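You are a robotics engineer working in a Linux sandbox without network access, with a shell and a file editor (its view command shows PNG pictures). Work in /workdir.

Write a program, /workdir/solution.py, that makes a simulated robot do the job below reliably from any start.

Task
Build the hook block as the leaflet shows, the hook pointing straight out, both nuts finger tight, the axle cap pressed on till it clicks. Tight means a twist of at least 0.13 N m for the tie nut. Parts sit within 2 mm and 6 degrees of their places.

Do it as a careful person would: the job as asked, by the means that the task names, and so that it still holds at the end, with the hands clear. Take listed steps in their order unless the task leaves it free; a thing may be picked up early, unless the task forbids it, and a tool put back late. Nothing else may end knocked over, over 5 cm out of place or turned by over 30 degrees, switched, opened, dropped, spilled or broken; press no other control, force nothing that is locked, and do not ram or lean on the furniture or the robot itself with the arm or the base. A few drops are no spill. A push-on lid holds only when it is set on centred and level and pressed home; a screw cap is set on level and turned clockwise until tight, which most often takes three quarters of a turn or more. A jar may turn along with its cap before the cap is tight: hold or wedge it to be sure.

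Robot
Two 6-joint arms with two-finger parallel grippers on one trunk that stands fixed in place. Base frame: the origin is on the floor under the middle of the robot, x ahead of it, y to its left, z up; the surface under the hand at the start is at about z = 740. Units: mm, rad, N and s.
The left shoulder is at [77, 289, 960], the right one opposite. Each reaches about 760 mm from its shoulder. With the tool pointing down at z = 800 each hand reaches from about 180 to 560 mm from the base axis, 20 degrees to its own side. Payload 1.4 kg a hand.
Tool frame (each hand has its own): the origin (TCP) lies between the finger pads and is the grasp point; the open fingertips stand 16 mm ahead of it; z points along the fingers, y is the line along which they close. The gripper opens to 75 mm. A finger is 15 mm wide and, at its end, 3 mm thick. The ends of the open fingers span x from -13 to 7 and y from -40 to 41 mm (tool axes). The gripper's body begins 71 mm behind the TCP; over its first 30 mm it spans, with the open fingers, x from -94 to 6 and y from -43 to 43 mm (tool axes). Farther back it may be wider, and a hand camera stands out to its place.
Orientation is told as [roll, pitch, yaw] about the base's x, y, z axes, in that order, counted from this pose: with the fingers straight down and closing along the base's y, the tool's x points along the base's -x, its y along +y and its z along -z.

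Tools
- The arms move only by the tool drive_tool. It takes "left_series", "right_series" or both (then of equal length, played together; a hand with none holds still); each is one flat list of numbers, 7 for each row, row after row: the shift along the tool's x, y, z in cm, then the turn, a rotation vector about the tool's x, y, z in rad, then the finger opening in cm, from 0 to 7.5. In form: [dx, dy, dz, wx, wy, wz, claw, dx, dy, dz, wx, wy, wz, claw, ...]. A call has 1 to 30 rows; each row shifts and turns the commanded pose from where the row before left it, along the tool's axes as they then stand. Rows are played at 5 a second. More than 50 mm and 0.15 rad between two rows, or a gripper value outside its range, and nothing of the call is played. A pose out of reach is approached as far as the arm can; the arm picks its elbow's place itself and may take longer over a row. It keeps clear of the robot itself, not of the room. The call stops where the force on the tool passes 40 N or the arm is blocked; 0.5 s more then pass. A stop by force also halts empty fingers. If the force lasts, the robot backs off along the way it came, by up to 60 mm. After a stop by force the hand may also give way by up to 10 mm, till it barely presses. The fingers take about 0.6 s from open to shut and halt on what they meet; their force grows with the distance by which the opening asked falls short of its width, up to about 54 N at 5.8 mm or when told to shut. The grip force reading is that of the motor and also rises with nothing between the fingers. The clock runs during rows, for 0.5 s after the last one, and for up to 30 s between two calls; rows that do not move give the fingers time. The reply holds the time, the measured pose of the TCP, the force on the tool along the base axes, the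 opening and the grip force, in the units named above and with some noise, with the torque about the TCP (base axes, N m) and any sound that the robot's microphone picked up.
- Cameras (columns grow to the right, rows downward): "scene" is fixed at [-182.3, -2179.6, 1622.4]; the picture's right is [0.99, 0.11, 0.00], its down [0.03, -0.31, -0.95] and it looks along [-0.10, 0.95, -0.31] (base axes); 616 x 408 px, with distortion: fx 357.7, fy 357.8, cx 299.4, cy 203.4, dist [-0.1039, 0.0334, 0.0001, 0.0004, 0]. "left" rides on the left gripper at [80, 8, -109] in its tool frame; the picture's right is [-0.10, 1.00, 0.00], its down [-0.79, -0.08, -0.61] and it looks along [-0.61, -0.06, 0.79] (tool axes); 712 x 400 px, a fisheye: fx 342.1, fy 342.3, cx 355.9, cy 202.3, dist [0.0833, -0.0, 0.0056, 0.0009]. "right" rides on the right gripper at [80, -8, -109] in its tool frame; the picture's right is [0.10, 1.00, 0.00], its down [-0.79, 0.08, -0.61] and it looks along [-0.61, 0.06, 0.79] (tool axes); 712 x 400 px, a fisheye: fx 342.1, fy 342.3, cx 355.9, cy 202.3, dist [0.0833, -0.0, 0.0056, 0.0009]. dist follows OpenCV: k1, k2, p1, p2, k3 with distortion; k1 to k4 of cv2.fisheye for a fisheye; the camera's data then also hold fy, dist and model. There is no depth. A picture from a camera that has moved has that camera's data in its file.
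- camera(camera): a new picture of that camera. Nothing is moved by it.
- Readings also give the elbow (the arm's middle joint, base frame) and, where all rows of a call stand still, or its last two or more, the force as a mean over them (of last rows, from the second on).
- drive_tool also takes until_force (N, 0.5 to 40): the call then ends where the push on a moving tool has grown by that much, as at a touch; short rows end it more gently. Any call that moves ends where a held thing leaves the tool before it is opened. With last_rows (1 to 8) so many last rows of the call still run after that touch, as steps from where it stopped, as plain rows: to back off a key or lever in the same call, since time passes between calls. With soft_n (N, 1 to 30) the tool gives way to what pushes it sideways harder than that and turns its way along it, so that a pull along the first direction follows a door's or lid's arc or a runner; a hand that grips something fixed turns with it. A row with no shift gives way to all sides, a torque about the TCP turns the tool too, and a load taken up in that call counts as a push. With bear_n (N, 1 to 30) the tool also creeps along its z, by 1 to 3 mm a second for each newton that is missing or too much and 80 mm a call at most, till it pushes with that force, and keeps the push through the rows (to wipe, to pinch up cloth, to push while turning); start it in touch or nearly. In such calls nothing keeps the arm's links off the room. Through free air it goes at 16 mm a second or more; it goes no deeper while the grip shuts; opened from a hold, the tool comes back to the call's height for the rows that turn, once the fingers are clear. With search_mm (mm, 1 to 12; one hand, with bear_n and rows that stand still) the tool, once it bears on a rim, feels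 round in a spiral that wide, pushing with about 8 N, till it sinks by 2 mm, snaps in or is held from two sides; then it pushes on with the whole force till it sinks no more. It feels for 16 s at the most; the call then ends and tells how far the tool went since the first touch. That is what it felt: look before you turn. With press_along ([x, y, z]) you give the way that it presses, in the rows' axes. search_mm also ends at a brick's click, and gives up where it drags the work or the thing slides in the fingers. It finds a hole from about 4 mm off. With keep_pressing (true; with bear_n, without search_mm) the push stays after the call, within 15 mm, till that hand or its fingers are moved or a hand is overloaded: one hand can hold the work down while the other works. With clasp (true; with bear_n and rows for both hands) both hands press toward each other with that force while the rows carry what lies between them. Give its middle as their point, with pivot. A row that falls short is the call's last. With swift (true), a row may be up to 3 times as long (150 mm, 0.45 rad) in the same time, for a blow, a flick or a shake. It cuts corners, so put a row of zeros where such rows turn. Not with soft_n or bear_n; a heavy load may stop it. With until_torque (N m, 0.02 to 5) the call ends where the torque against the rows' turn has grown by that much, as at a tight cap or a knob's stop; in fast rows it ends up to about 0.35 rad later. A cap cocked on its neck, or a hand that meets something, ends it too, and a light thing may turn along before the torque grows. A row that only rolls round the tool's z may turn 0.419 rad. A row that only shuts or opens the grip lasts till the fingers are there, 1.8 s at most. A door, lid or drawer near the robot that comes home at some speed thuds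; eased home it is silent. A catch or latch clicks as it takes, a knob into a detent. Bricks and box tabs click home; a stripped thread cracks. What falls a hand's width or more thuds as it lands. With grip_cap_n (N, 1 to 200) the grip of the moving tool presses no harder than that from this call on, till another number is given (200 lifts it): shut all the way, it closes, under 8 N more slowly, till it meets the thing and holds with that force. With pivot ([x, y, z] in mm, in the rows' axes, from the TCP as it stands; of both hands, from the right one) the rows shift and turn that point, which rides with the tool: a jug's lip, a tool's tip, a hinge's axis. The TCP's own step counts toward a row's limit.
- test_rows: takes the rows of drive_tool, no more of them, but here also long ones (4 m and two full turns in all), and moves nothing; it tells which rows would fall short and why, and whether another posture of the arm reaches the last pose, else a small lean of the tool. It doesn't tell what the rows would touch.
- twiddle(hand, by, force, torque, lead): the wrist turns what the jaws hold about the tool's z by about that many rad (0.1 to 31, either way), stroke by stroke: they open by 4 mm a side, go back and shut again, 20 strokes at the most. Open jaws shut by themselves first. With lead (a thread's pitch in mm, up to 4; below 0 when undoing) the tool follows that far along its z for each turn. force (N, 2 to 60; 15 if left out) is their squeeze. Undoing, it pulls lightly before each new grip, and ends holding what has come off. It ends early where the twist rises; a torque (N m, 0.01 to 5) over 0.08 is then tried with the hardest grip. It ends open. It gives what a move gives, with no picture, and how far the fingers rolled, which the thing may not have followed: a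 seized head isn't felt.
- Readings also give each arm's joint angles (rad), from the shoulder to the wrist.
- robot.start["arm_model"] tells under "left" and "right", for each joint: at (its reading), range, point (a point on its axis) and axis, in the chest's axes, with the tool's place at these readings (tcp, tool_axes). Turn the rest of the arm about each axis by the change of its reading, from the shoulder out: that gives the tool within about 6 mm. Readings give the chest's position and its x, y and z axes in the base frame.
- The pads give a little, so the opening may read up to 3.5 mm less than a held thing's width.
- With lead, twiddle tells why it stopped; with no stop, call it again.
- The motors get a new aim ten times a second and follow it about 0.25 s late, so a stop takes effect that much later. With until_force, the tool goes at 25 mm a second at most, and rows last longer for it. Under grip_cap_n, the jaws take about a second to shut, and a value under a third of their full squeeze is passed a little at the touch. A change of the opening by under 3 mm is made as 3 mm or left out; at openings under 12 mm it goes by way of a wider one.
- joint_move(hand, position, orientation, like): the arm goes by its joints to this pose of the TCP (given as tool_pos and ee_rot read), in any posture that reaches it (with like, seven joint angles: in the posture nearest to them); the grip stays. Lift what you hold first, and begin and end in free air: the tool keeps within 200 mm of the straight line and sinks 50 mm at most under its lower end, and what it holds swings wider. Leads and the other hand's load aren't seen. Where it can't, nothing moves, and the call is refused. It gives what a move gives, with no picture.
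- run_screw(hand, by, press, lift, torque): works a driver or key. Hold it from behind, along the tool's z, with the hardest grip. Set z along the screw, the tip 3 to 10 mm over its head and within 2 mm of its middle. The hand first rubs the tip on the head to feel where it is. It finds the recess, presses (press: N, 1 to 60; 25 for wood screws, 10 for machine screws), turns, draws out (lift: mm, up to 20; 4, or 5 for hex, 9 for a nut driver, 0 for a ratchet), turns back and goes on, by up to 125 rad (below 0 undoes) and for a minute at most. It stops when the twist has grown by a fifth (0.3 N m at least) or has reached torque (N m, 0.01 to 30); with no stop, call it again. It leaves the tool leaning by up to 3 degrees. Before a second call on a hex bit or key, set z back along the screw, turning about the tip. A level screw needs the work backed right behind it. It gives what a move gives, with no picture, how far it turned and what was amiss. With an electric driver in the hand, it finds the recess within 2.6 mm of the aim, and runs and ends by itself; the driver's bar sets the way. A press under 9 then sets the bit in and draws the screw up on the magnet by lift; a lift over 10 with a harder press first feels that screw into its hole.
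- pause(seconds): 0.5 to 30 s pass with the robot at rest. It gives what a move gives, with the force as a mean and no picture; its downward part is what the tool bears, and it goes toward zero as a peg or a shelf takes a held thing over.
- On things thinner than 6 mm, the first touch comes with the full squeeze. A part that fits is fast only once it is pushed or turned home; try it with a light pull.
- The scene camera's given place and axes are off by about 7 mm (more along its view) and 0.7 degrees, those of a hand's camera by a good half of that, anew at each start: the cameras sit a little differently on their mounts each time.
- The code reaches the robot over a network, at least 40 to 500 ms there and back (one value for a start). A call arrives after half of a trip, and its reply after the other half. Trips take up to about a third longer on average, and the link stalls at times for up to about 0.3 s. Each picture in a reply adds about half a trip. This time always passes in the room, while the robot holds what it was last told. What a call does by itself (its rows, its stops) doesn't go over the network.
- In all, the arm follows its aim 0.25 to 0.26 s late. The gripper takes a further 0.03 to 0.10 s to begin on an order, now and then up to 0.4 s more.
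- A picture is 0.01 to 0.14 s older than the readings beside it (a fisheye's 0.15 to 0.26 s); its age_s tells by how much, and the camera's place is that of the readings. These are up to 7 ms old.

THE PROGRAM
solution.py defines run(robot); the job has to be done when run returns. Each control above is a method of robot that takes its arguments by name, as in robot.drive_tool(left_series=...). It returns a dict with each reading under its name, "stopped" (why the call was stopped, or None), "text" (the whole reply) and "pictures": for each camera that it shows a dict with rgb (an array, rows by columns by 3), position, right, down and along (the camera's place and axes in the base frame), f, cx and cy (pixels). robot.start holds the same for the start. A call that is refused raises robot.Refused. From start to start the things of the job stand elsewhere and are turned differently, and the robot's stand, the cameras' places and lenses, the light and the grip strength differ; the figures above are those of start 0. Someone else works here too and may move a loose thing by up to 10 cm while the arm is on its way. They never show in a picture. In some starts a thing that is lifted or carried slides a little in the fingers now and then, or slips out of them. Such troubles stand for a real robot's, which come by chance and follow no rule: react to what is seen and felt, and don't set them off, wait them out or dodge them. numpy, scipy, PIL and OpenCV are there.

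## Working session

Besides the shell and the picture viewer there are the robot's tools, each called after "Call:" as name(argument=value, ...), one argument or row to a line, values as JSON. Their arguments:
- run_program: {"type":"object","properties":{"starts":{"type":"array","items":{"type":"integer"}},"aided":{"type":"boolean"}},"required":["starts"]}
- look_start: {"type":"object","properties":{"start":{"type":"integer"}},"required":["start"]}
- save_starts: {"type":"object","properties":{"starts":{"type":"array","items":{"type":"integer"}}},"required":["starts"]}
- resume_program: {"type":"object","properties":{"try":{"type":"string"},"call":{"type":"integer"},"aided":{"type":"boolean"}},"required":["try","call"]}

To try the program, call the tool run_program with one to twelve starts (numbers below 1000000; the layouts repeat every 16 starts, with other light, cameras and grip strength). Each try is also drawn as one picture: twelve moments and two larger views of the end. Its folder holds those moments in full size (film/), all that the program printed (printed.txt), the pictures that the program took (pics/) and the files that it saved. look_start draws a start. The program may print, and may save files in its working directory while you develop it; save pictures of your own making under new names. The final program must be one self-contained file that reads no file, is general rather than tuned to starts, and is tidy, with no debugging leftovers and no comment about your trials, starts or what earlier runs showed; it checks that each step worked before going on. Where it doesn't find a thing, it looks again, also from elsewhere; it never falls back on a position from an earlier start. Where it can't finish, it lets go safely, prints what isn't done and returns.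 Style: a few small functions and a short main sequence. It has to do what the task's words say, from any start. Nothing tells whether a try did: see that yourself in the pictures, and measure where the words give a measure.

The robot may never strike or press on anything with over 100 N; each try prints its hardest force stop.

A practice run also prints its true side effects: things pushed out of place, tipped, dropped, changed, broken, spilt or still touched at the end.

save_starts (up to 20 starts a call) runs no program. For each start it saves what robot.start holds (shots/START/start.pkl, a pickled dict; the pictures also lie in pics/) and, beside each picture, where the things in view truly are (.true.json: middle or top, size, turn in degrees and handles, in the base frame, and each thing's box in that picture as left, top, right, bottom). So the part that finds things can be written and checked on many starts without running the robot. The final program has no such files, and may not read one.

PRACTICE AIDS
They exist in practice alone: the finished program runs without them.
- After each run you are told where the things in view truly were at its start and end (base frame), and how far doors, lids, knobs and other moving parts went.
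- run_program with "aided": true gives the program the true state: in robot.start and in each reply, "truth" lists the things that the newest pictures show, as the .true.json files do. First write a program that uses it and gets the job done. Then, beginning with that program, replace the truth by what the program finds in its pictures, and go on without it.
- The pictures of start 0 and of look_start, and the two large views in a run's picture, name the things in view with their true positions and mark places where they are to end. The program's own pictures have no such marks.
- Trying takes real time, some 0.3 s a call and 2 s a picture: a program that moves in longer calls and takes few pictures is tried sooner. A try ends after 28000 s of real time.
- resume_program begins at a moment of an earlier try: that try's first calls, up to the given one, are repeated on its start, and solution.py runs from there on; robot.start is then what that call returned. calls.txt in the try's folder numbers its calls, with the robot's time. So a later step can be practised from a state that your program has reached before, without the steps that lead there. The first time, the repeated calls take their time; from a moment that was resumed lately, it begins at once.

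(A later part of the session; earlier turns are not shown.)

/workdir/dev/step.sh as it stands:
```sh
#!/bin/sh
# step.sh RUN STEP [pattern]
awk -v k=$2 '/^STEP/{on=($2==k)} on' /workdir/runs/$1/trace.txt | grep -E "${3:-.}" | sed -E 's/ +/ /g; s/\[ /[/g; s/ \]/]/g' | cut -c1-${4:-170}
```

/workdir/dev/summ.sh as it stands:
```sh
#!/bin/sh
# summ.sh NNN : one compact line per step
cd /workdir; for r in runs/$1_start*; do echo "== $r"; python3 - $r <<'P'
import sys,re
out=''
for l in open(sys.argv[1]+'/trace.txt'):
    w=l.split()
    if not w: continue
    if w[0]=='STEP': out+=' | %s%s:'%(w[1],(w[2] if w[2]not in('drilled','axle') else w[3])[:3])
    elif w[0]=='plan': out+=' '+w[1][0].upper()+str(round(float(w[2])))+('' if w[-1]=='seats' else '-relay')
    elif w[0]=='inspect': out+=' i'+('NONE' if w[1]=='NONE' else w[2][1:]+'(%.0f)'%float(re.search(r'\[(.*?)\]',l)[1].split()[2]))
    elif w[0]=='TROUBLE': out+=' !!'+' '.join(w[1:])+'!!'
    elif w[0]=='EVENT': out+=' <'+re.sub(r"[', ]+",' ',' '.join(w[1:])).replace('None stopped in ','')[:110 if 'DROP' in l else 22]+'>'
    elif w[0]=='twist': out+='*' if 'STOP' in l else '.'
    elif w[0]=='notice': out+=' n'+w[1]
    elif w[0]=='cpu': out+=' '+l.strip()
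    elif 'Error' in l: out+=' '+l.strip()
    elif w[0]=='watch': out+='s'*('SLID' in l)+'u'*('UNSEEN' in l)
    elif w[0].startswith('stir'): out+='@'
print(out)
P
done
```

Call:
run_program(
  starts=[67,69,71,72,74,76,77,78,79,83,84,98],
  aided=true,
)

```text
start 67: the program ran to its end; ended at 1276 s after 655 calls; force stops 0; side effects: none; picture: runs/043_start67/film.png
truly, at the start (base frame, mm): sheave washer middle [375.0, 250.0, 741.0], turned 113.0 degrees; sheave bush middle [413.0, -143.0, 748.0], turned 0.0 degrees; rope sheave middle [444.0, 117.0, 748.0], turned 72.0 degrees; sheave washer middle [432.0, 229.0, 741.0], turned 125.0 degrees; sheave bush middle [402.0, -24.0, 748.0], turned -58.0 degrees; rope sheave middle [470.0, 366.0, 748.0], turned -122.0 degrees; sheave washer middle [499.0, 129.0, 750.0], turned -2.0 degrees; crosshead with hook middle [398.0, -485.0, 759.0], turned 82.0 degrees; drilled cheek middle [634.0, -401.0, 760.0], turned -105.0 degrees; tie nut middle [597.0, -228.0, 746.0], turned -108.0 degrees; tie nut middle [418.0, -207.0, 746.0], turned 70.0 degrees; axle cap middle [415.0, -354.0, 746.0], turned -51.0 degrees; studded cheek middle [515.0, -79.0, 786.0], turned -90.0 degrees; hook rest middle [500.0, -340.0, 748.0], turned -90.0 degrees; long washer rest middle [600.0, 190.0, 748.0], turned -90.0 degrees; cheek rest middle [634.0, -401.0, 748.0], turned -105.0 degrees
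truly, at the end (base frame, mm): sheave washer middle [515.0, -55.0, 795.0], turned 57.0 degrees; rope sheave middle [515.0, -55.0, 767.0], turned 47.0 degrees; rope sheave middle [515.0, -55.0, 786.0], turned -119.0 degrees; spacer tube middle [515.0, -109.0, 777.0], turned 21.0 degrees; spacer tube middle [515.0, -1.0, 777.0], turned -38.0 degrees; crosshead with hook middle [514.0, -188.0, 777.0], turned -90.0 degrees; drilled cheek middle [515.0, -79.0, 802.0], turned -90.0 degrees; tie nut middle [597.0, -228.0, 746.0], turned -108.0 degrees; tie nut middle [515.0, -109.0, 812.0], turned 96.0 degrees; axle cap middle [415.0, -354.0, 746.0], turned -51.0 degrees; hook rest middle [500.0, -340.0, 748.0], turned -90.0 degrees
FAILED Trouble('a nut is out of reach')

start 69: the program ran to its end; ended at 1547 s after 704 calls; force stops 0; side effects: none; picture: runs/043_start69/film.png
truly, at the start (base frame, mm): sheave washer middle [502.0, -5.0, 741.0], turned -93.0 degrees; sheave bush middle [261.0, 136.0, 748.0], turned -123.0 degrees; rope sheave middle [391.0, 163.0, 748.0], turned 165.0 degrees; sheave washer middle [259.0, 138.0, 757.0], turned 98.0 degrees; sheave bush middle [295.0, 17.0, 748.0], turned 39.0 degrees; rope sheave middle [337.0, 365.0, 748.0], turned -4.0 degrees; sheave washer middle [566.0, 407.0, 741.0], turned 142.0 degrees; spacer tube middle [340.0, 79.0, 761.0], turned -168.0 degrees; spacer tube middle [284.0, -85.0, 761.0], turned 56.0 degrees; crosshead with hook middle [547.0, -137.0, 760.0], turned 12.0 degrees; drilled cheek middle [519.0, -336.0, 760.0], turned -105.0 degrees; tie nut middle [585.0, -38.0, 746.0], turned -99.0 degrees; tie nut middle [463.0, -210.0, 746.0], turned -15.0 degrees; axle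 cap middle [239.0, -140.0, 746.0], turned 82.0 degrees; studded cheek middle [415.0, -29.0, 786.0], turned -90.0 degrees; long washer rest middle [499.0, 294.0, 748.0], turned -97.0 degrees
truly, at the end (base frame, mm): rope sheave middle [416.0, -5.0, 786.0], turned 150.0 degrees; rope sheave middle [415.0, -6.0, 767.0], turned 145.0 degrees; spacer tube middle [415.0, -59.0, 777.0], turned 114.0 degrees; crosshead with hook middle [414.0, -138.0, 777.0], turned -90.0 degrees; drilled cheek middle [415.0, -29.0, 802.0], turned -90.0 degrees; tie nut middle [415.0, 49.0, 812.0], turned -105.0 degrees; tie nut middle [415.0, -59.0, 812.0], turned -45.0 degrees; axle cap middle [415.0, -5.0, 813.0], turned -171.0 degrees; hook rest middle [400.0, -290.0, 748.0], turned -90.0 degrees; long washer rest middle [499.0, 294.0, 748.0], turned -97.0 degrees; cheek rest middle [519.0, -336.0, 748.0], turned -105.0 degrees
DONE

start 71: the program ran to its end; ended at 1418 s after 684 calls; force stops 0; side effects: none; picture: runs/043_start71/film.png
truly, at the start (base frame, mm): sheave washer middle [610.0, 240.0, 741.0], turned 12.0 degrees; sheave bush middle [574.0, 162.0, 748.0], turned -151.0 degrees; rope sheave middle [384.0, 186.0, 748.0], turned 56.0 degrees; sheave washer middle [326.0, 56.0, 741.0], turned 15.0 degrees; sheave bush middle [294.0, -84.0, 748.0], turned 121.0 degrees; rope sheave middle [468.0, 416.0, 748.0], turned -97.0 degrees; sheave washer middle [547.0, 310.0, 745.0], turned 35.0 degrees; spacer tube middle [273.0, 48.0, 761.0], turned -95.0 degrees; spacer tube middle [252.0, -319.0, 761.0], turned -81.0 degrees; crosshead with hook middle [332.0, -301.0, 759.0], turned 101.0 degrees; drilled cheek middle [527.0, -358.0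, 760.0], turned -103.0 degrees; tie nut middle [483.0, -78.0, 746.0], turned -19.0 degrees; tie nut middle [540.0, -76.0, 746.0], turned 73.0 degrees; axle cap middle [245.0, -167.0, 746.0], turned 74.0 degrees; studded cheek middle [415.0, -29.0, 786.0], turned -90.0 degrees; hook rest middle [400.0, -290.0, 748.0], turned -90.0 degrees
truly, at the end (base frame, mm): rope sheave middle [416.0, -5.0, 767.0], turned 7.0 degrees; rope sheave middle [415.0, -5.0, 786.0], turned -155.0 degrees; spacer tube middle [415.0, -59.0, 777.0], turned -111.0 degrees; crosshead with hook middle [414.0, -138.0, 777.0], turned -90.0 degrees; drilled cheek middle [415.0, -29.0, 802.0], turned -90.0 degrees; tie nut middle [415.0, 49.0, 812.0], turned 14.0 degrees; tie nut middle [415.0, -59.0, 812.0], turned 75.0 degrees; axle cap middle [415.0, -5.0, 813.0], turned -48.0 degrees; hook rest middle [400.0, -290.0, 748.0], turned -90.0 degrees; cheek rest middle [527.0, -358.0, 748.0], turned -103.0 degrees; long washer rest middle [498.0, 244.0, 748.0], turned -97.0 degrees
DONE

start 72: the program ran to its end; ended at 1619 s after 787 calls; force stops 0; side effects: none; picture: runs/043_start72/film.png
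truly, at the start (base frame, mm): sheave washer middle [290.0, 183.0, 741.0], turned 15.0 degrees; sheave bush middle [734.0, 141.0, 748.0], turned 32.0 degrees; rope sheave middle [447.0, 253.0, 748.0], turned 98.0 degrees; sheave washer middle [443.0, 176.0, 741.0], turned 179.0 degrees; sheave bush middle [293.0, -5.0, 748.0], turned -176.0 degrees; rope sheave middle [336.0, 298.0, 748.0], turned 0.0 degrees; sheave washer middle [606.0, 181.0, 741.0], turned -118.0 degrees; spacer tube middle [331.0, 131.0, 761.0], turned 30.0 degrees; spacer tube middle [622.0, -21.0, 761.0], turned -142.0 degrees; crosshead with hook middle [333.0, -199.0, 760.0], turned 103.0 degrees; drilled cheek middle [553.0, -411.0, 760.0], turned -109.0 degrees; tie nut middle [322.0, -48.0, 746.0], turned 89.0 degrees; tie nut middle [376.0, -48.0, 746.0], turned -15.0 degrees; axle cap middle [499.0, -245.0, 746.0], turned -84.0 degrees; studded cheek middle [465.0, -79.0, 786.0], turned -90.0 degrees; long washer rest middle [550.0, 190.0, 748.0], turned -90.0 degrees
truly, at the end (base frame, mm): rope sheave middle [465.0, -54.0, 786.0], turned -75.0 degrees; rope sheave middle [465.0, -55.0, 767.0], turned 142.0 degrees; spacer tube middle [465.0, -109.0, 777.0], turned 15.0 degrees; crosshead with hook middle [468.0, -187.0, 777.0], turned -83.0 degrees; drilled cheek middle [465.0, -78.0, 802.0], turned -91.0 degrees; tie nut middle [465.0, -109.0, 812.0], turned -123.0 degrees; tie nut middle [465.0, -1.0, 812.0], turned 14.0 degrees; axle cap middle [465.0, -55.0, 813.0], turned -100.0 degrees; hook rest middle [450.0, -340.0, 748.0], turned -90.0 degrees; cheek rest middle [553.0, -411.0, 748.0], turned -109.0 degrees
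FAILED Trouble('the hook was not seen to point straight out')

start 74: the program ran to its end; ended at 1290 s after 664 calls; force stops 0; side effects: none; picture: runs/043_start74/film.png
truly, at the start (base frame, mm): sheave washer middle [279.0, 228.0, 741.0], turned 1.0 degrees; sheave bush middle [497.0, -32.0, 748.0], turned 50.0 degrees; rope sheave middle [325.0, 189.0, 748.0], turned -102.0 degrees; sheave washer middle [289.0, -66.0, 741.0], turned -151.0 degrees; sheave bush middle [267.0, 281.0, 748.0], turned 117.0 degrees; rope sheave middle [567.0, 207.0, 748.0], turned 46.0 degrees; sheave washer middle [532.0, 207.0, 757.0], turned -47.0 degrees; spacer tube middle [231.0, -127.0, 761.0], turned 173.0 degrees; spacer tube middle [480.0, 35.0, 761.0], turned -86.0 degrees; crosshead with hook middle [307.0, -362.0, 777.0], turned 103.0 degrees; drilled cheek middle [444.0, -374.0, 760.0], turned -81.0 degrees; tie nut middle [460.0, -205.0, 746.0], turned -150.0 degrees; tie nut middle [224.0, -201.0, 746.0], turned 154.0 degrees; axle cap middle [277.0, -141.0, 746.0], turned 7.0 degrees; studded cheek middle [365.0, -79.0, 786.0], turned -90.0 degrees; long washer rest middle [450.0, 190.0, 748.0], turned -90.0 degrees
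truly, at the end (base frame, mm): rope sheave middle [365.0, -55.0, 767.0], turned 19.0 degrees; sheave washer middle [364.0, -55.0, 795.0], turned 60.0 degrees; rope sheave middle [365.0, -54.0, 786.0], turned 0.0 degrees; spacer tube middle [365.0, -1.0, 777.0], turned -158.0 degrees; spacer tube middle [365.0, -109.0, 777.0], turned -145.0 degrees; crosshead with hook middle [364.0, -187.0, 777.0], turned -89.0 degrees; drilled cheek middle [365.0, -79.0, 802.0], turned -90.0 degrees; tie nut middle [365.0, -109.0, 812.0], turned -167.0 degrees; tie nut middle [365.0, -1.0, 812.0], turned 75.0 degrees; axle cap middle [365.0, -55.0, 813.0], turned 25.0 degrees; hook rest middle [326.0, -352.0, 748.0], turned -100.0 degrees; cheek rest middle [444.0, -374.0, 748.0], turned -81.0 degrees; long washer rest middle [450.0, 190.0, 748.0], turned -90.0 degrees
DONE

start 76: the program ran to its end; ended at 1360 s after 663 calls; force stops 0; side effects: none; picture: runs/043_start76/film.png
truly, at the start (base frame, mm): sheave washer middle [557.0, 95.0, 741.0], turned 170.0 degrees; sheave bush middle [289.0, -121.0, 748.0], turned -60.0 degrees; rope sheave middle [334.0, 153.0, 748.0], turned -140.0 degrees; sheave washer middle [485.0, -47.0, 746.0], turned -134.0 degrees; sheave bush middle [237.0, 293.0, 748.0], turned 102.0 degrees; rope sheave middle [342.0, 306.0, 748.0], turned -71.0 degrees; sheave washer middle [348.0, 55.0, 741.0], turned 166.0 degrees; spacer tube middle [262.0, -333.0, 761.0], turned -162.0 degrees; spacer tube middle [510.0, -104.0, 761.0], turned -149.0 degrees; crosshead with hook middle [402.0, -379.0, 764.0], turned -7.0 degrees; drilled cheek middle [559.0, -399.0, 760.0], turned -100.0 degrees; tie nut middle [263.0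, -466.0, 746.0], turned -9.0 degrees; tie nut middle [279.0, -208.0, 746.0], turned 30.0 degrees; axle cap middle [617.0, -248.0, 746.0], turned -73.0 degrees; hook rest middle [400.0, -340.0, 748.0], turned -90.0 degrees; studded cheek middle [415.0, -79.0, 786.0], turned -90.0 degrees
truly, at the end (base frame, mm): sheave washer middle [415.0, -55.0, 795.0], turned 135.0 degrees; rope sheave middle [415.0, -56.0, 767.0], turned 24.0 degrees; rope sheave middle [415.0, -55.0, 786.0], turned 77.0 degrees; spacer tube middle [415.0, -1.0, 777.0], turned -177.0 degrees; spacer tube middle [415.0, -109.0, 777.0], turned 13.0 degrees; crosshead with hook middle [414.0, -188.0, 777.0], turned -90.0 degrees; drilled cheek middle [415.0, -79.0, 802.0], turned -90.0 degrees; tie nut middle [415.0, -109.0, 812.0], turned -105.0 degrees; tie nut middle [415.0, -1.0, 812.0], turned -105.0 degrees; axle cap middle [415.0, -55.0, 813.0], turned 0.0 degrees; hook rest middle [402.0, -340.0, 748.0], turned -88.0 degrees; cheek rest middle [559.0, -399.0, 748.0], turned -100.0 degrees; long washer rest middle [500.0, 190.0, 748.0], turned -90.0 degrees
DONE

start 77: the program ran to its end; ended at 2321 s after 1124 calls; force stops 0; side effects: none; picture: runs/043_start77/film.png
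truly, at the start (base frame, mm): sheave washer middle [553.0, 406.0, 741.0], turned 179.0 degrees; sheave bush middle [498.0, 373.0, 748.0], turned -154.0 degrees; rope sheave middle [393.0, 155.0, 748.0], turned -91.0 degrees; sheave washer middle [368.0, 158.0, 757.0], turned -130.0 degrees; sheave bush middle [419.0, 390.0, 748.0], turned 128.0 degrees; rope sheave middle [322.0, 333.0, 748.0], turned 57.0 degrees; sheave washer middle [584.0, -154.0, 741.0], turned 121.0 degrees; spacer tube middle [565.0, 53.0, 761.0], turned 105.0 degrees; spacer tube middle [358.0, 14.0, 761.0], turned 157.0 degrees; crosshead with hook middle [412.0, -426.0, 759.0], turned 98.0 degrees; drilled cheek middle [590.0, -336.0, 760.0], turned -74.0 degrees; tie nut middle [335.0, -465.0, 746.0], turned -70.0 degrees; tie nut middle [294.0, -47.0, 746.0], turned -77.0 degrees; axle cap middle [310.0, -152.0, 746.0], turned 104.0 degrees; studded cheek middle [465.0, -29.0, 786.0], turned -90.0 degrees; hook rest middle [450.0, -290.0, 748.0], turned -90.0 degrees
truly, at the end (base frame, mm): rope sheave middle [466.0, -4.0, 786.0], turned -125.0 degrees; rope sheave middle [465.0, -5.0, 767.0], turned -143.0 degrees; spacer tube middle [465.0, 49.0, 777.0], turned 51.0 degrees; spacer tube middle [465.0, -58.0, 777.0], turned -12.0 degrees; crosshead with hook middle [464.0, -137.0, 777.0], turned -89.0 degrees; drilled cheek middle [466.0, -29.0, 802.0], turned -90.0 degrees; tie nut middle [465.0, -59.0, 812.0], turned 72.0 degrees; tie nut middle [465.0, 49.0, 812.0], turned -45.0 degrees; axle cap middle [465.0, -5.0, 813.0], turned 132.0 degrees; hook rest middle [450.0, -290.0, 748.0], turned -90.0 degrees; cheek rest middle [590.0, -336.0, 748.0], turned -74.0 degrees
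DONE

start 78: the program ran to its end; ended at 1651 s after 715 calls; force stops 0; side effects: none; picture: runs/043_start78/film.png
truly, at the start (base frame, mm): sheave washer middle [365.0, 242.0, 757.0], turned 72.0 degrees; sheave bush middle [636.0, 106.0, 748.0], turned 165.0 degrees; rope sheave middle [598.0, -117.0, 748.0], turned -85.0 degrees; sheave washer middle [635.0, -23.0, 741.0], turned -88.0 degrees; sheave bush middle [363.0, -42.0, 748.0], turned 155.0 degrees; rope sheave middle [371.0, 257.0, 748.0], turned -60.0 degrees; sheave washer middle [452.0, 233.0, 741.0], turned -173.0 degrees; spacer tube middle [305.0, -377.0, 761.0], turned -120.0 degrees; spacer tube middle [289.0, -181.0, 761.0], turned 97.0 degrees; crosshead with hook middle [402.0, -256.0, 759.0], turned 166.0 degrees; drilled cheek middle [590.0, -310.0, 760.0], turned -95.0 degrees; tie nut middle [417.0, -430.0, 746.0], turned -41.0 degrees; tie nut middle [319.0, -89.0, 746.0], turned -112.0 degrees; axle cap middle [367.0, -129.0, 746.0], turned 100.0 degrees; studded cheek middle [465.0, -79.0, 786.0], turned -90.0 degrees; hook rest middle [450.0, -340.0, 748.0], turned -90.0 degrees
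truly, at the end (base frame, mm): sheave bush middle [465.0, -55.0, 786.0], turned 125.0 degrees; rope sheave middle [465.0, -55.0, 786.0], turned -72.0 degrees; sheave washer middle [465.0, -54.0, 795.0], turned -58.0 degrees; rope sheave middle [465.0, -55.0, 767.0], turned -37.0 degrees; sheave washer middle [465.0, -55.0, 776.0], turned 105.0 degrees; spacer tube middle [465.0, -109.0, 777.0], turned 46.0 degrees; spacer tube middle [465.0, 0.0, 777.0], turned -23.0 degrees; crosshead with hook middle [463.0, -187.0, 777.0], turned -90.0 degrees; drilled cheek middle [465.0, -78.0, 802.0], turned -90.0 degrees; tie nut middle [465.0, -109.0, 812.0], turned 133.0 degrees; tie nut middle [465.0, -1.0, 812.0], turned -167.0 degrees; axle cap middle [465.0, -55.0, 813.0], turned -81.0 degrees; hook rest middle [450.0, -340.0, 748.0], turned -90.0 degrees
DONE

start 79: the program ran to its end; ended at 924 s after 389 calls; force stops 0; side effects: none; picture: runs/043_start79/film.png
truly, at the start (base frame, mm): sheave washer middle [354.0, 241.0, 741.0], turned 121.0 degrees; sheave bush middle [489.0, -262.0, 748.0], turned 100.0 degrees; rope sheave middle [302.0, 7.0, 748.0], turned -68.0 degrees; sheave washer middle [503.0, -190.0, 741.0], turned 16.0 degrees; sheave bush middle [190.0, 78.0, 748.0], turned -47.0 degrees; rope sheave middle [593.0, 112.0, 748.0], turned -158.0 degrees; sheave washer middle [409.0, 165.0, 745.0], turned 8.0 degrees; spacer tube middle [460.0, -346.0, 761.0], turned -95.0 degrees; spacer tube middle [230.0, -141.0, 761.0], turned 13.0 degrees; crosshead with hook middle [287.0, -581.0, 759.0], turned -150.0 degrees; drilled cheek middle [430.0, -519.0, 760.0], turned -89.0 degrees; tie nut middle [214.0, -227.0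, 746.0], turned 64.0 degrees; tie nut middle [410.0, -388.0, 746.0], turned -162.0 degrees; axle cap middle [218.0, -354.0, 746.0], turned 73.0 degrees; long washer rest middle [437.0, 54.0, 748.0], turned -95.0 degrees; studded cheek middle [365.0, -179.0, 786.0], turned -90.0 degrees
truly, at the end (base frame, mm): rope sheave middle [364.0, -155.0, 767.0], turned 48.0 degrees; rope sheave middle [365.0, -155.0, 786.0], turned 158.0 degrees; sheave washer middle [365.0, -155.0, 795.0], turned -21.0 degrees; spacer tube middle [365.0, -209.0, 777.0], turned -80.0 degrees; spacer tube middle [365.0, -101.0, 777.0], turned 66.0 degrees; crosshead with hook middle [287.0, -581.0, 759.0], turned -150.0 degrees; drilled cheek middle [430.0, -519.0, 760.0], turned -89.0 degrees; tie nut middle [214.0, -227.0, 746.0], turned 64.0 degrees; tie nut middle [410.0, -388.0, 746.0], turned -162.0 degrees; axle cap middle [218.0, -354.0, 746.0], turned 73.0 degrees; hook rest middle [350.0, -440.0, 748.0], turned -90.0 degrees; cheek rest middle [430.0, -519.0, 748.0], turned -89.0 degrees; studded cheek middle [365.0, -179.0, 786.0], turned -90.0 degrees
FAILED Trouble('no crosshead was found')

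start 83: the program ran to its end; ended at 2001 s after 979 calls; force stops 0; side effects: none; picture: runs/043_start83/film.png
truly, at the start (base frame, mm): sheave washer middle [375.0, 250.0, 741.0], turned 113.0 degrees; sheave bush middle [413.0, -143.0, 748.0], turned 0.0 degrees; rope sheave middle [444.0, 117.0, 748.0], turned 72.0 degrees; sheave washer middle [432.0, 229.0, 741.0], turned 125.0 degrees; sheave bush middle [402.0, -24.0, 748.0], turned -58.0 degrees; rope sheave middle [470.0, 366.0, 748.0], turned -122.0 degrees; sheave washer middle [499.0, 129.0, 750.0], turned -2.0 degrees; crosshead with hook middle [398.0, -485.0, 759.0], turned 82.0 degrees; drilled cheek middle [634.0, -401.0, 760.0], turned -105.0 degrees; tie nut middle [597.0, -228.0, 746.0], turned -108.0 degrees; tie nut middle [418.0, -207.0, 746.0], turned 70.0 degrees; axle cap middle [415.0, -354.0, 746.0], turned -51.0 degrees; studded cheek middle [515.0, -79.0, 786.0], turned -90.0 degrees; long washer rest middle [600.0, 190.0, 748.0], turned -90.0 degrees; hook rest middle [500.0, -340.0, 748.0], turned -90.0 degrees
truly, at the end (base frame, mm): rope sheave middle [515.0, -55.0, 767.0], turned 52.0 degrees; sheave washer middle [515.0, -55.0, 795.0], turned 150.0 degrees; rope sheave middle [515.0, -54.0, 786.0], turned 135.0 degrees; spacer tube middle [515.0, -109.0, 777.0], turned 23.0 degrees; spacer tube middle [515.0, 0.0, 777.0], turned -37.0 degrees; crosshead with hook middle [514.0, -187.0, 777.0], turned -90.0 degrees; drilled cheek middle [516.0, -79.0, 802.0], turned -90.0 degrees; tie nut middle [515.0, -1.0, 812.0], turned -107.0 degrees; tie nut middle [515.0, -109.0, 812.0], turned 72.0 degrees; axle cap middle [515.0, -55.0, 813.0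], turned -51.0 degrees; hook rest middle [500.0, -340.0, 748.0], turned -90.0 degrees
DONE

start 84: the program ran to its end; ended at 1638 s after 790 calls; force stops 0; side effects: none; picture: runs/043_start84/film.png
truly, at the start (base frame, mm): sheave washer middle [336.0, 276.0, 741.0], turned -133.0 degrees; sheave bush middle [400.0, 235.0, 748.0], turned -17.0 degrees; rope sheave middle [446.0, 127.0, 748.0], turned -102.0 degrees; sheave washer middle [401.0, 294.0, 741.0], turned -146.0 degrees; sheave bush middle [571.0, -135.0, 748.0], turned -153.0 degrees; rope sheave middle [646.0, 216.0, 748.0], turned 18.0 degrees; sheave washer middle [306.0, 99.0, 741.0], turned 22.0 degrees; spacer tube middle [653.0, 4.0, 761.0], turned -16.0 degrees; spacer tube middle [366.0, -356.0, 761.0], turned 133.0 degrees; crosshead with hook middle [360.0, -215.0, 761.0], turned 79.0 degrees; drilled cheek middle [551.0, -408.0, 760.0], turned -93.0 degrees; tie nut middle [356.0, -61.0, 746.0], turned -29.0 degrees; tie nut middle [310.0, -227.0, 746.0], turned 80.0 degrees; hook rest middle [450.0, -340.0, 748.0], turned -90.0 degrees; long washer rest middle [550.0, 190.0, 748.0], turned -90.0 degrees; studded cheek middle [465.0, -79.0, 786.0], turned -90.0 degrees
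truly, at the end (base frame, mm): rope sheave middle [465.0, -54.0, 767.0], turned -106.0 degrees; rope sheave middle [465.0, -55.0, 786.0], turned -2.0 degrees; spacer tube middle [465.0, -109.0, 777.0], turned 59.0 degrees; crosshead with hook middle [463.0, -188.0, 777.0], turned -90.0 degrees; drilled cheek middle [465.0, -78.0, 802.0], turned -90.0 degrees; tie nut middle [465.0, -1.0, 812.0], turned -46.0 degrees; tie nut middle [465.0, -109.0, 812.0], turned 137.0 degrees; axle cap middle [465.0, -55.0, 813.0], turned 163.0 degrees; hook rest middle [450.0, -340.0, 748.0], turned -90.0 degrees; cheek rest middle [551.0, -408.0, 748.0], turned -93.0 degrees
DONE

start 98: the program ran to its end; ended at 1518 s after 748 calls; force stops 0; side effects: none; picture: runs/043_start98/film.png
truly, at the start (base frame, mm): sheave washer middle [397.0, 289.0, 741.0], turned -97.0 degrees; sheave bush middle [247.0, 158.0, 748.0], turned 153.0 degrees; rope sheave middle [294.0, 43.0, 748.0], turned -47.0 degrees; sheave washer middle [609.0, 194.0, 741.0], turned 177.0 degrees; sheave bush middle [333.0, -154.0, 748.0], turned 177.0 degrees; rope sheave middle [338.0, 249.0, 748.0], turned 159.0 degrees; sheave washer middle [547.0, -22.0, 741.0], turned -25.0 degrees; spacer tube middle [281.0, -105.0, 761.0], turned 40.0 degrees; spacer tube middle [318.0, -57.0, 761.0], turned 155.0 degrees; crosshead with hook middle [544.0, -175.0, 759.0], turned -50.0 degrees; drilled cheek middle [546.0, -446.0, 760.0], turned -71.0 degrees; tie nut middle [248.0, -345.0, 746.0], turned -163.0 degrees; tie nut middle [290.0, -287.0, 746.0], turned -96.0 degrees; axle cap middle [316.0, -213.0, 746.0], turned -38.0 degrees; studded cheek middle [415.0, -129.0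, 786.0], turned -90.0 degrees; hook rest middle [400.0, -390.0, 748.0], turned -90.0 degrees
truly, at the end (base frame, mm): rope sheave middle [414.0, -104.0, 767.0], turned -93.0 degrees; rope sheave middle [415.0, -105.0, 786.0], turned 162.0 degrees; spacer tube middle [414.0, -51.0, 777.0], turned 54.0 degrees; spacer tube middle [415.0, -158.0, 777.0], turned -175.0 degrees; crosshead with hook middle [418.0, -237.0, 777.0], turned -88.0 degrees; drilled cheek middle [415.0, -129.0, 802.0], turned -90.0 degrees; tie nut middle [415.0, -51.0, 812.0], turned 133.0 degrees; tie nut middle [415.0, -159.0, 812.0], turned -166.0 degrees; axle cap middle [415.0, -105.0, 813.0], turned -23.0 degrees; hook rest middle [400.0, -390.0, 748.0], turned -90.0 degrees; cheek rest middle [546.0, -446.0, 748.0], turned -71.0 degrees
DONE
```

```bash
cd /workdir && sh dev/summ.sh 043 | sed -E 's/ i\.[0-9]+\(-?[012]\)//g; s/ cpu.*//' | tr '|' '\n' | grep -E '==|DROP|!!|<#[0-9]+ row|relay|@@|\*\*\*|\*\.' | cut -c1-330; for s in 98 72; do echo == $s; sh dev/step.sh 043_start$s 9 'plan|locate|TROUBLE|took|EVENT|notice|inspect' 170;  sh dev/step.sh 043_start$s 14 . 170; done
```

```text
== runs/043_start67
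 6was: L9 <#275 thud stopped in r> !!the arm was stopped on its way!! iNONE n6 L9 !!the washer is no longer in its place!! n6 L10@ 
 10che: R20-relay <#462 row 7 (right hand> !!the arm was stopped on its way!! iNONE n6 R9@@s@ 
 11nut: R6@............ !!a nut is out of reach!!
== runs/043_start69
 5she: L5 !!the sheave is no longer in its place!! n6 L5@ 
 9cro: R12-relay R3s@ 
== runs/043_start71
== runs/043_start72
 4bus: L20-relay R6@ 
 5she: L6 !!the sheave lies badly in the fingers!! L7@ i.44(10) i.53(8) 
 11nut: R5@@............*** 
 14hoo: iNONE !!the hook was not seen to point straight out!!
== runs/043_start74
 11nut: R5@............*** 
== runs/043_start76
== runs/043_start77
 10che: R16-relay R6@@s@@s@@s@@ !!the drilled cheek did not go on!! R9@@s@@s@@s@@ !!the drilled cheek did not go on!! R15 !!the drilled cheek is no longer in its place!! n6 R16-relay L7@ 
 11nut: R6@@s@..................** 
== runs/043_start78
 6was: R13@@@@ 
 10che: R14-relay R5@ 
 11nut: R5@............*** 
 12nut: R6@..................*** 
== runs/043_start79
 4bus: R8 !!the bush is no longer in its place!! n6 L11s@ 
 9cro: n6 n6 n6 n6 n6 n6 !!no crosshead was found!!
== runs/043_start83
 0was: L8@@@ 
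 1bus: R7 !!the bush is no longer in its place!! n6 R7@ 
 3was: L10@@ 
 6was: L9@@@ 
 8spa: R15@@@@ 
 10che: R20-relay R6@ 
 11nut: R6@............*** 
 12nut: R8s@..................**** 
== runs/043_start84
 2she: L8 !!the sheave is no longer in its place!! n6 L8s@ i.65(7) i.54(3) 
 5she: L9 <#248 row 28 (left hand>@ !!the sheave left the fingers!! i.45(12) 
 8spa: R16-relay R6@ 
 9cro: R25-relay R16-relay <#392 row 6 (right hand> !!the crosshead left the fingers!! iNONE n6 L24-relay L15-relay R4s@ 
 12nut: R6s@..................*** 
== runs/043_start98
 5she: L7 !!the sheave is no longer in its place!! n6 L6@ 
 9cro: R25-relay L16-relay R5s@ 
 10che: R12-relay R4@ 
 11nut: R5@............*** 
 12nut: R6@............*** 
== 98
 plan right 25.4 at [108. -22. 56.] tilts 0.85 0.79 goal [-26. 236. 18.] RELAY
 locate #365 [107.3 -21.2 55.8] true-est [-0.4 -1.8 0.2] tilt 14/166
 locate #367 [107.1 -22.1 56.] true-est [-0.7 -1.3 -0.] tilt 14/165
 took #374 0.31 off [0.1 0.1 -0.3 1.4 -0.4 0.2] w 43.8 true-est [-15. -7.6 14.6] tilt 15/166
 plan left 16.3 at [-26. 236. 18.] tilts 0.78 0.83 goal [-163. 346. 1.] RELAY
 locate #384 [-26.3 239.4 18.8] true-est [0.8 1.6 1.7] tilt 90/90
 locate #386 [-24.9 240.6 18.8] true-est [-0.5 0.6 2.2] tilt 90/90
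 took #393 0.38 off [0.1 0.3 -0.1 0.7 0.6 -0.6] w 43.8 true-est [-6. 7.8 21.4] tilt 93/90
 plan right 4.6 at [-163. 346. 1.] tilts 0.45 0.20 goal [0. -69. 8.] seats
 locate #403 [-168.5 343.2 2.] true-est [3.3 2.2 -0.4] tilt 166/15
 locate #406 [-168.5 343.3 2.2] true-est [3.1 2.1 -0.5] tilt 166/15
 took #413 0.26 off [0.7 0.4 1. -0. -0.8 0.] w 31.8 true-est [3.6 -3.2 19.9] tilt 167/14
 inspect #441 0.47 [-0. 0. 0.7] lean [-0.3 0.1] yaw 1.2 true-est [4.8 1. 0.5] tilt 180/0
STEP 14 hook
 inspect #745 0.29 [0. -0. 0.6] lean [0. -0.1] yaw 0.8 true-est [4.8 1. 0.5] tilt 180/0
 jaws75.0 #746 tip [-13.2 -67.6 122.2] load [-11.5 -67.6 122.4] F [-0.1, -0.5, 1.8] w 74.6 
cpu 163.818838281 ['304220', '256908']
== 72
 plan right 5.1 at [-130. -165. 2.] tilts 0.33 0.00 goal [0. -69. 8.] seats
 locate #405 [-131.8 -167.4 3.4] true-est [-0. 1.7 -0.7] tilt 20/21
 locate #407 [-131.2 -166.3 3.5] true-est [-0.2 0.6 -0.8] tilt 20/21
 took #411 0.61 off [0.1 -0.3 -0.1 -0.5 -0.2 0.7] w 31.9 true-est [4.4 5.5 22.2] tilt 18/20
 inspect #450 0.65 [-0.1 -0.1 -0.] lean [-0.4 -0.1] yaw 0.2 true-est [-0.2 0. 0.5] tilt 0/0
STEP 14 hook
 inspect NONE
TROUBLE the hook was not seen to point straight out
Traceback (most recent call last):
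 File "solution.py", line 1784, in run
 STEP[0]='crosshead'; tr('STEP 14 hook'); straighten(b,SEATS[9]); print('DONE')
 ~~~~~~~~~~^^^^^^^^^^^^
 File "solution.py", line 1616, in straighten
 raise Trouble('the hook was not seen to point straight out')
<run_path>.Trouble: the hook was not seen to point straight out
 jaws75.0 #785 tip [-9.3 -58.4 121.2] load [-2.3 -65.5 124.5] F [-0.4, -0.1, 1.9] w 74.8 
cpu 186.865919857 ['314028', '256876']Traceback (most recent call last):
  File "<stdin>", line 7, in <module>
OverflowError: cannot convert float infinity to integer
```

```bash
cd /workdir; ls; ls src dev; wc -l src/*; ls tries 2>/dev/null | tail -5; ls -d */ | head -30
```

```text
__pycache__
dev
pics
runs
shots
solution.py
src
start0
tmp
dev:
base.py
calls.py
carries.py
cases.txt
data.py
devlib.py
e1.py
e2.py
fingers.py
fit0.py
fit1.py
fit2.py
fit3.py
fit4.py
hdr.py
inject.py
mk.sh
notight.py
shapefit.py
show.py
step.sh
sub.py
summ.sh
t.py
t_acc.py
t_acc2.py
t_at.py
t_batch.py
t_batch2.py
t_batch3.py
t_batch4.py
t_batch5.py
t_batch6.py
t_body.py
t_bundle.py
t_c.py
t_cal.py
t_ch.py
t_cross.py
t_det.py
t_drops.py
t_err.py
t_fall.py
t_fplan.py
t_guard.py
t_guard2.py
t_hook.py
t_ik.py
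t_ins.py
t_insp.py
t_l.py
t_loc.py
t_ly.py
t_p1.py
t_plan.py
t_s.py
t_s2.py
t_sh.py
t_stops.py
t_w2.py
t_watch.py
util.py
w2_opts.py
x1.py
x10.py
x11.py
x12.py
x2.py
x3.py
x4.py
x5.py
x6.py
x7.py
x8.py
x9.py

src:
a_geometry.py
b_outlines.py
c_view.py
d_arm.py
e_survey.py
f_parts.py
g_finding.py
h_plan.py
i_bench.py
j_handling.py
k_fastening.py
y_steps.py
z_main.py
   85 src/a_geometry.py
   86 src/b_outlines.py
  182 src/c_view.py
  241 src/d_arm.py
   57 src/e_survey.py
  260 src/f_parts.py
  129 src/g_finding.py
  171 src/h_plan.py
   78 src/i_bench.py
  226 src/j_handling.py
  103 src/k_fastening.py
   65 src/y_steps.py
   12 src/z_main.py
 1695 total
__pycache__/
dev/
pics/
runs/
shots/
src/
start0/
tmp/
```

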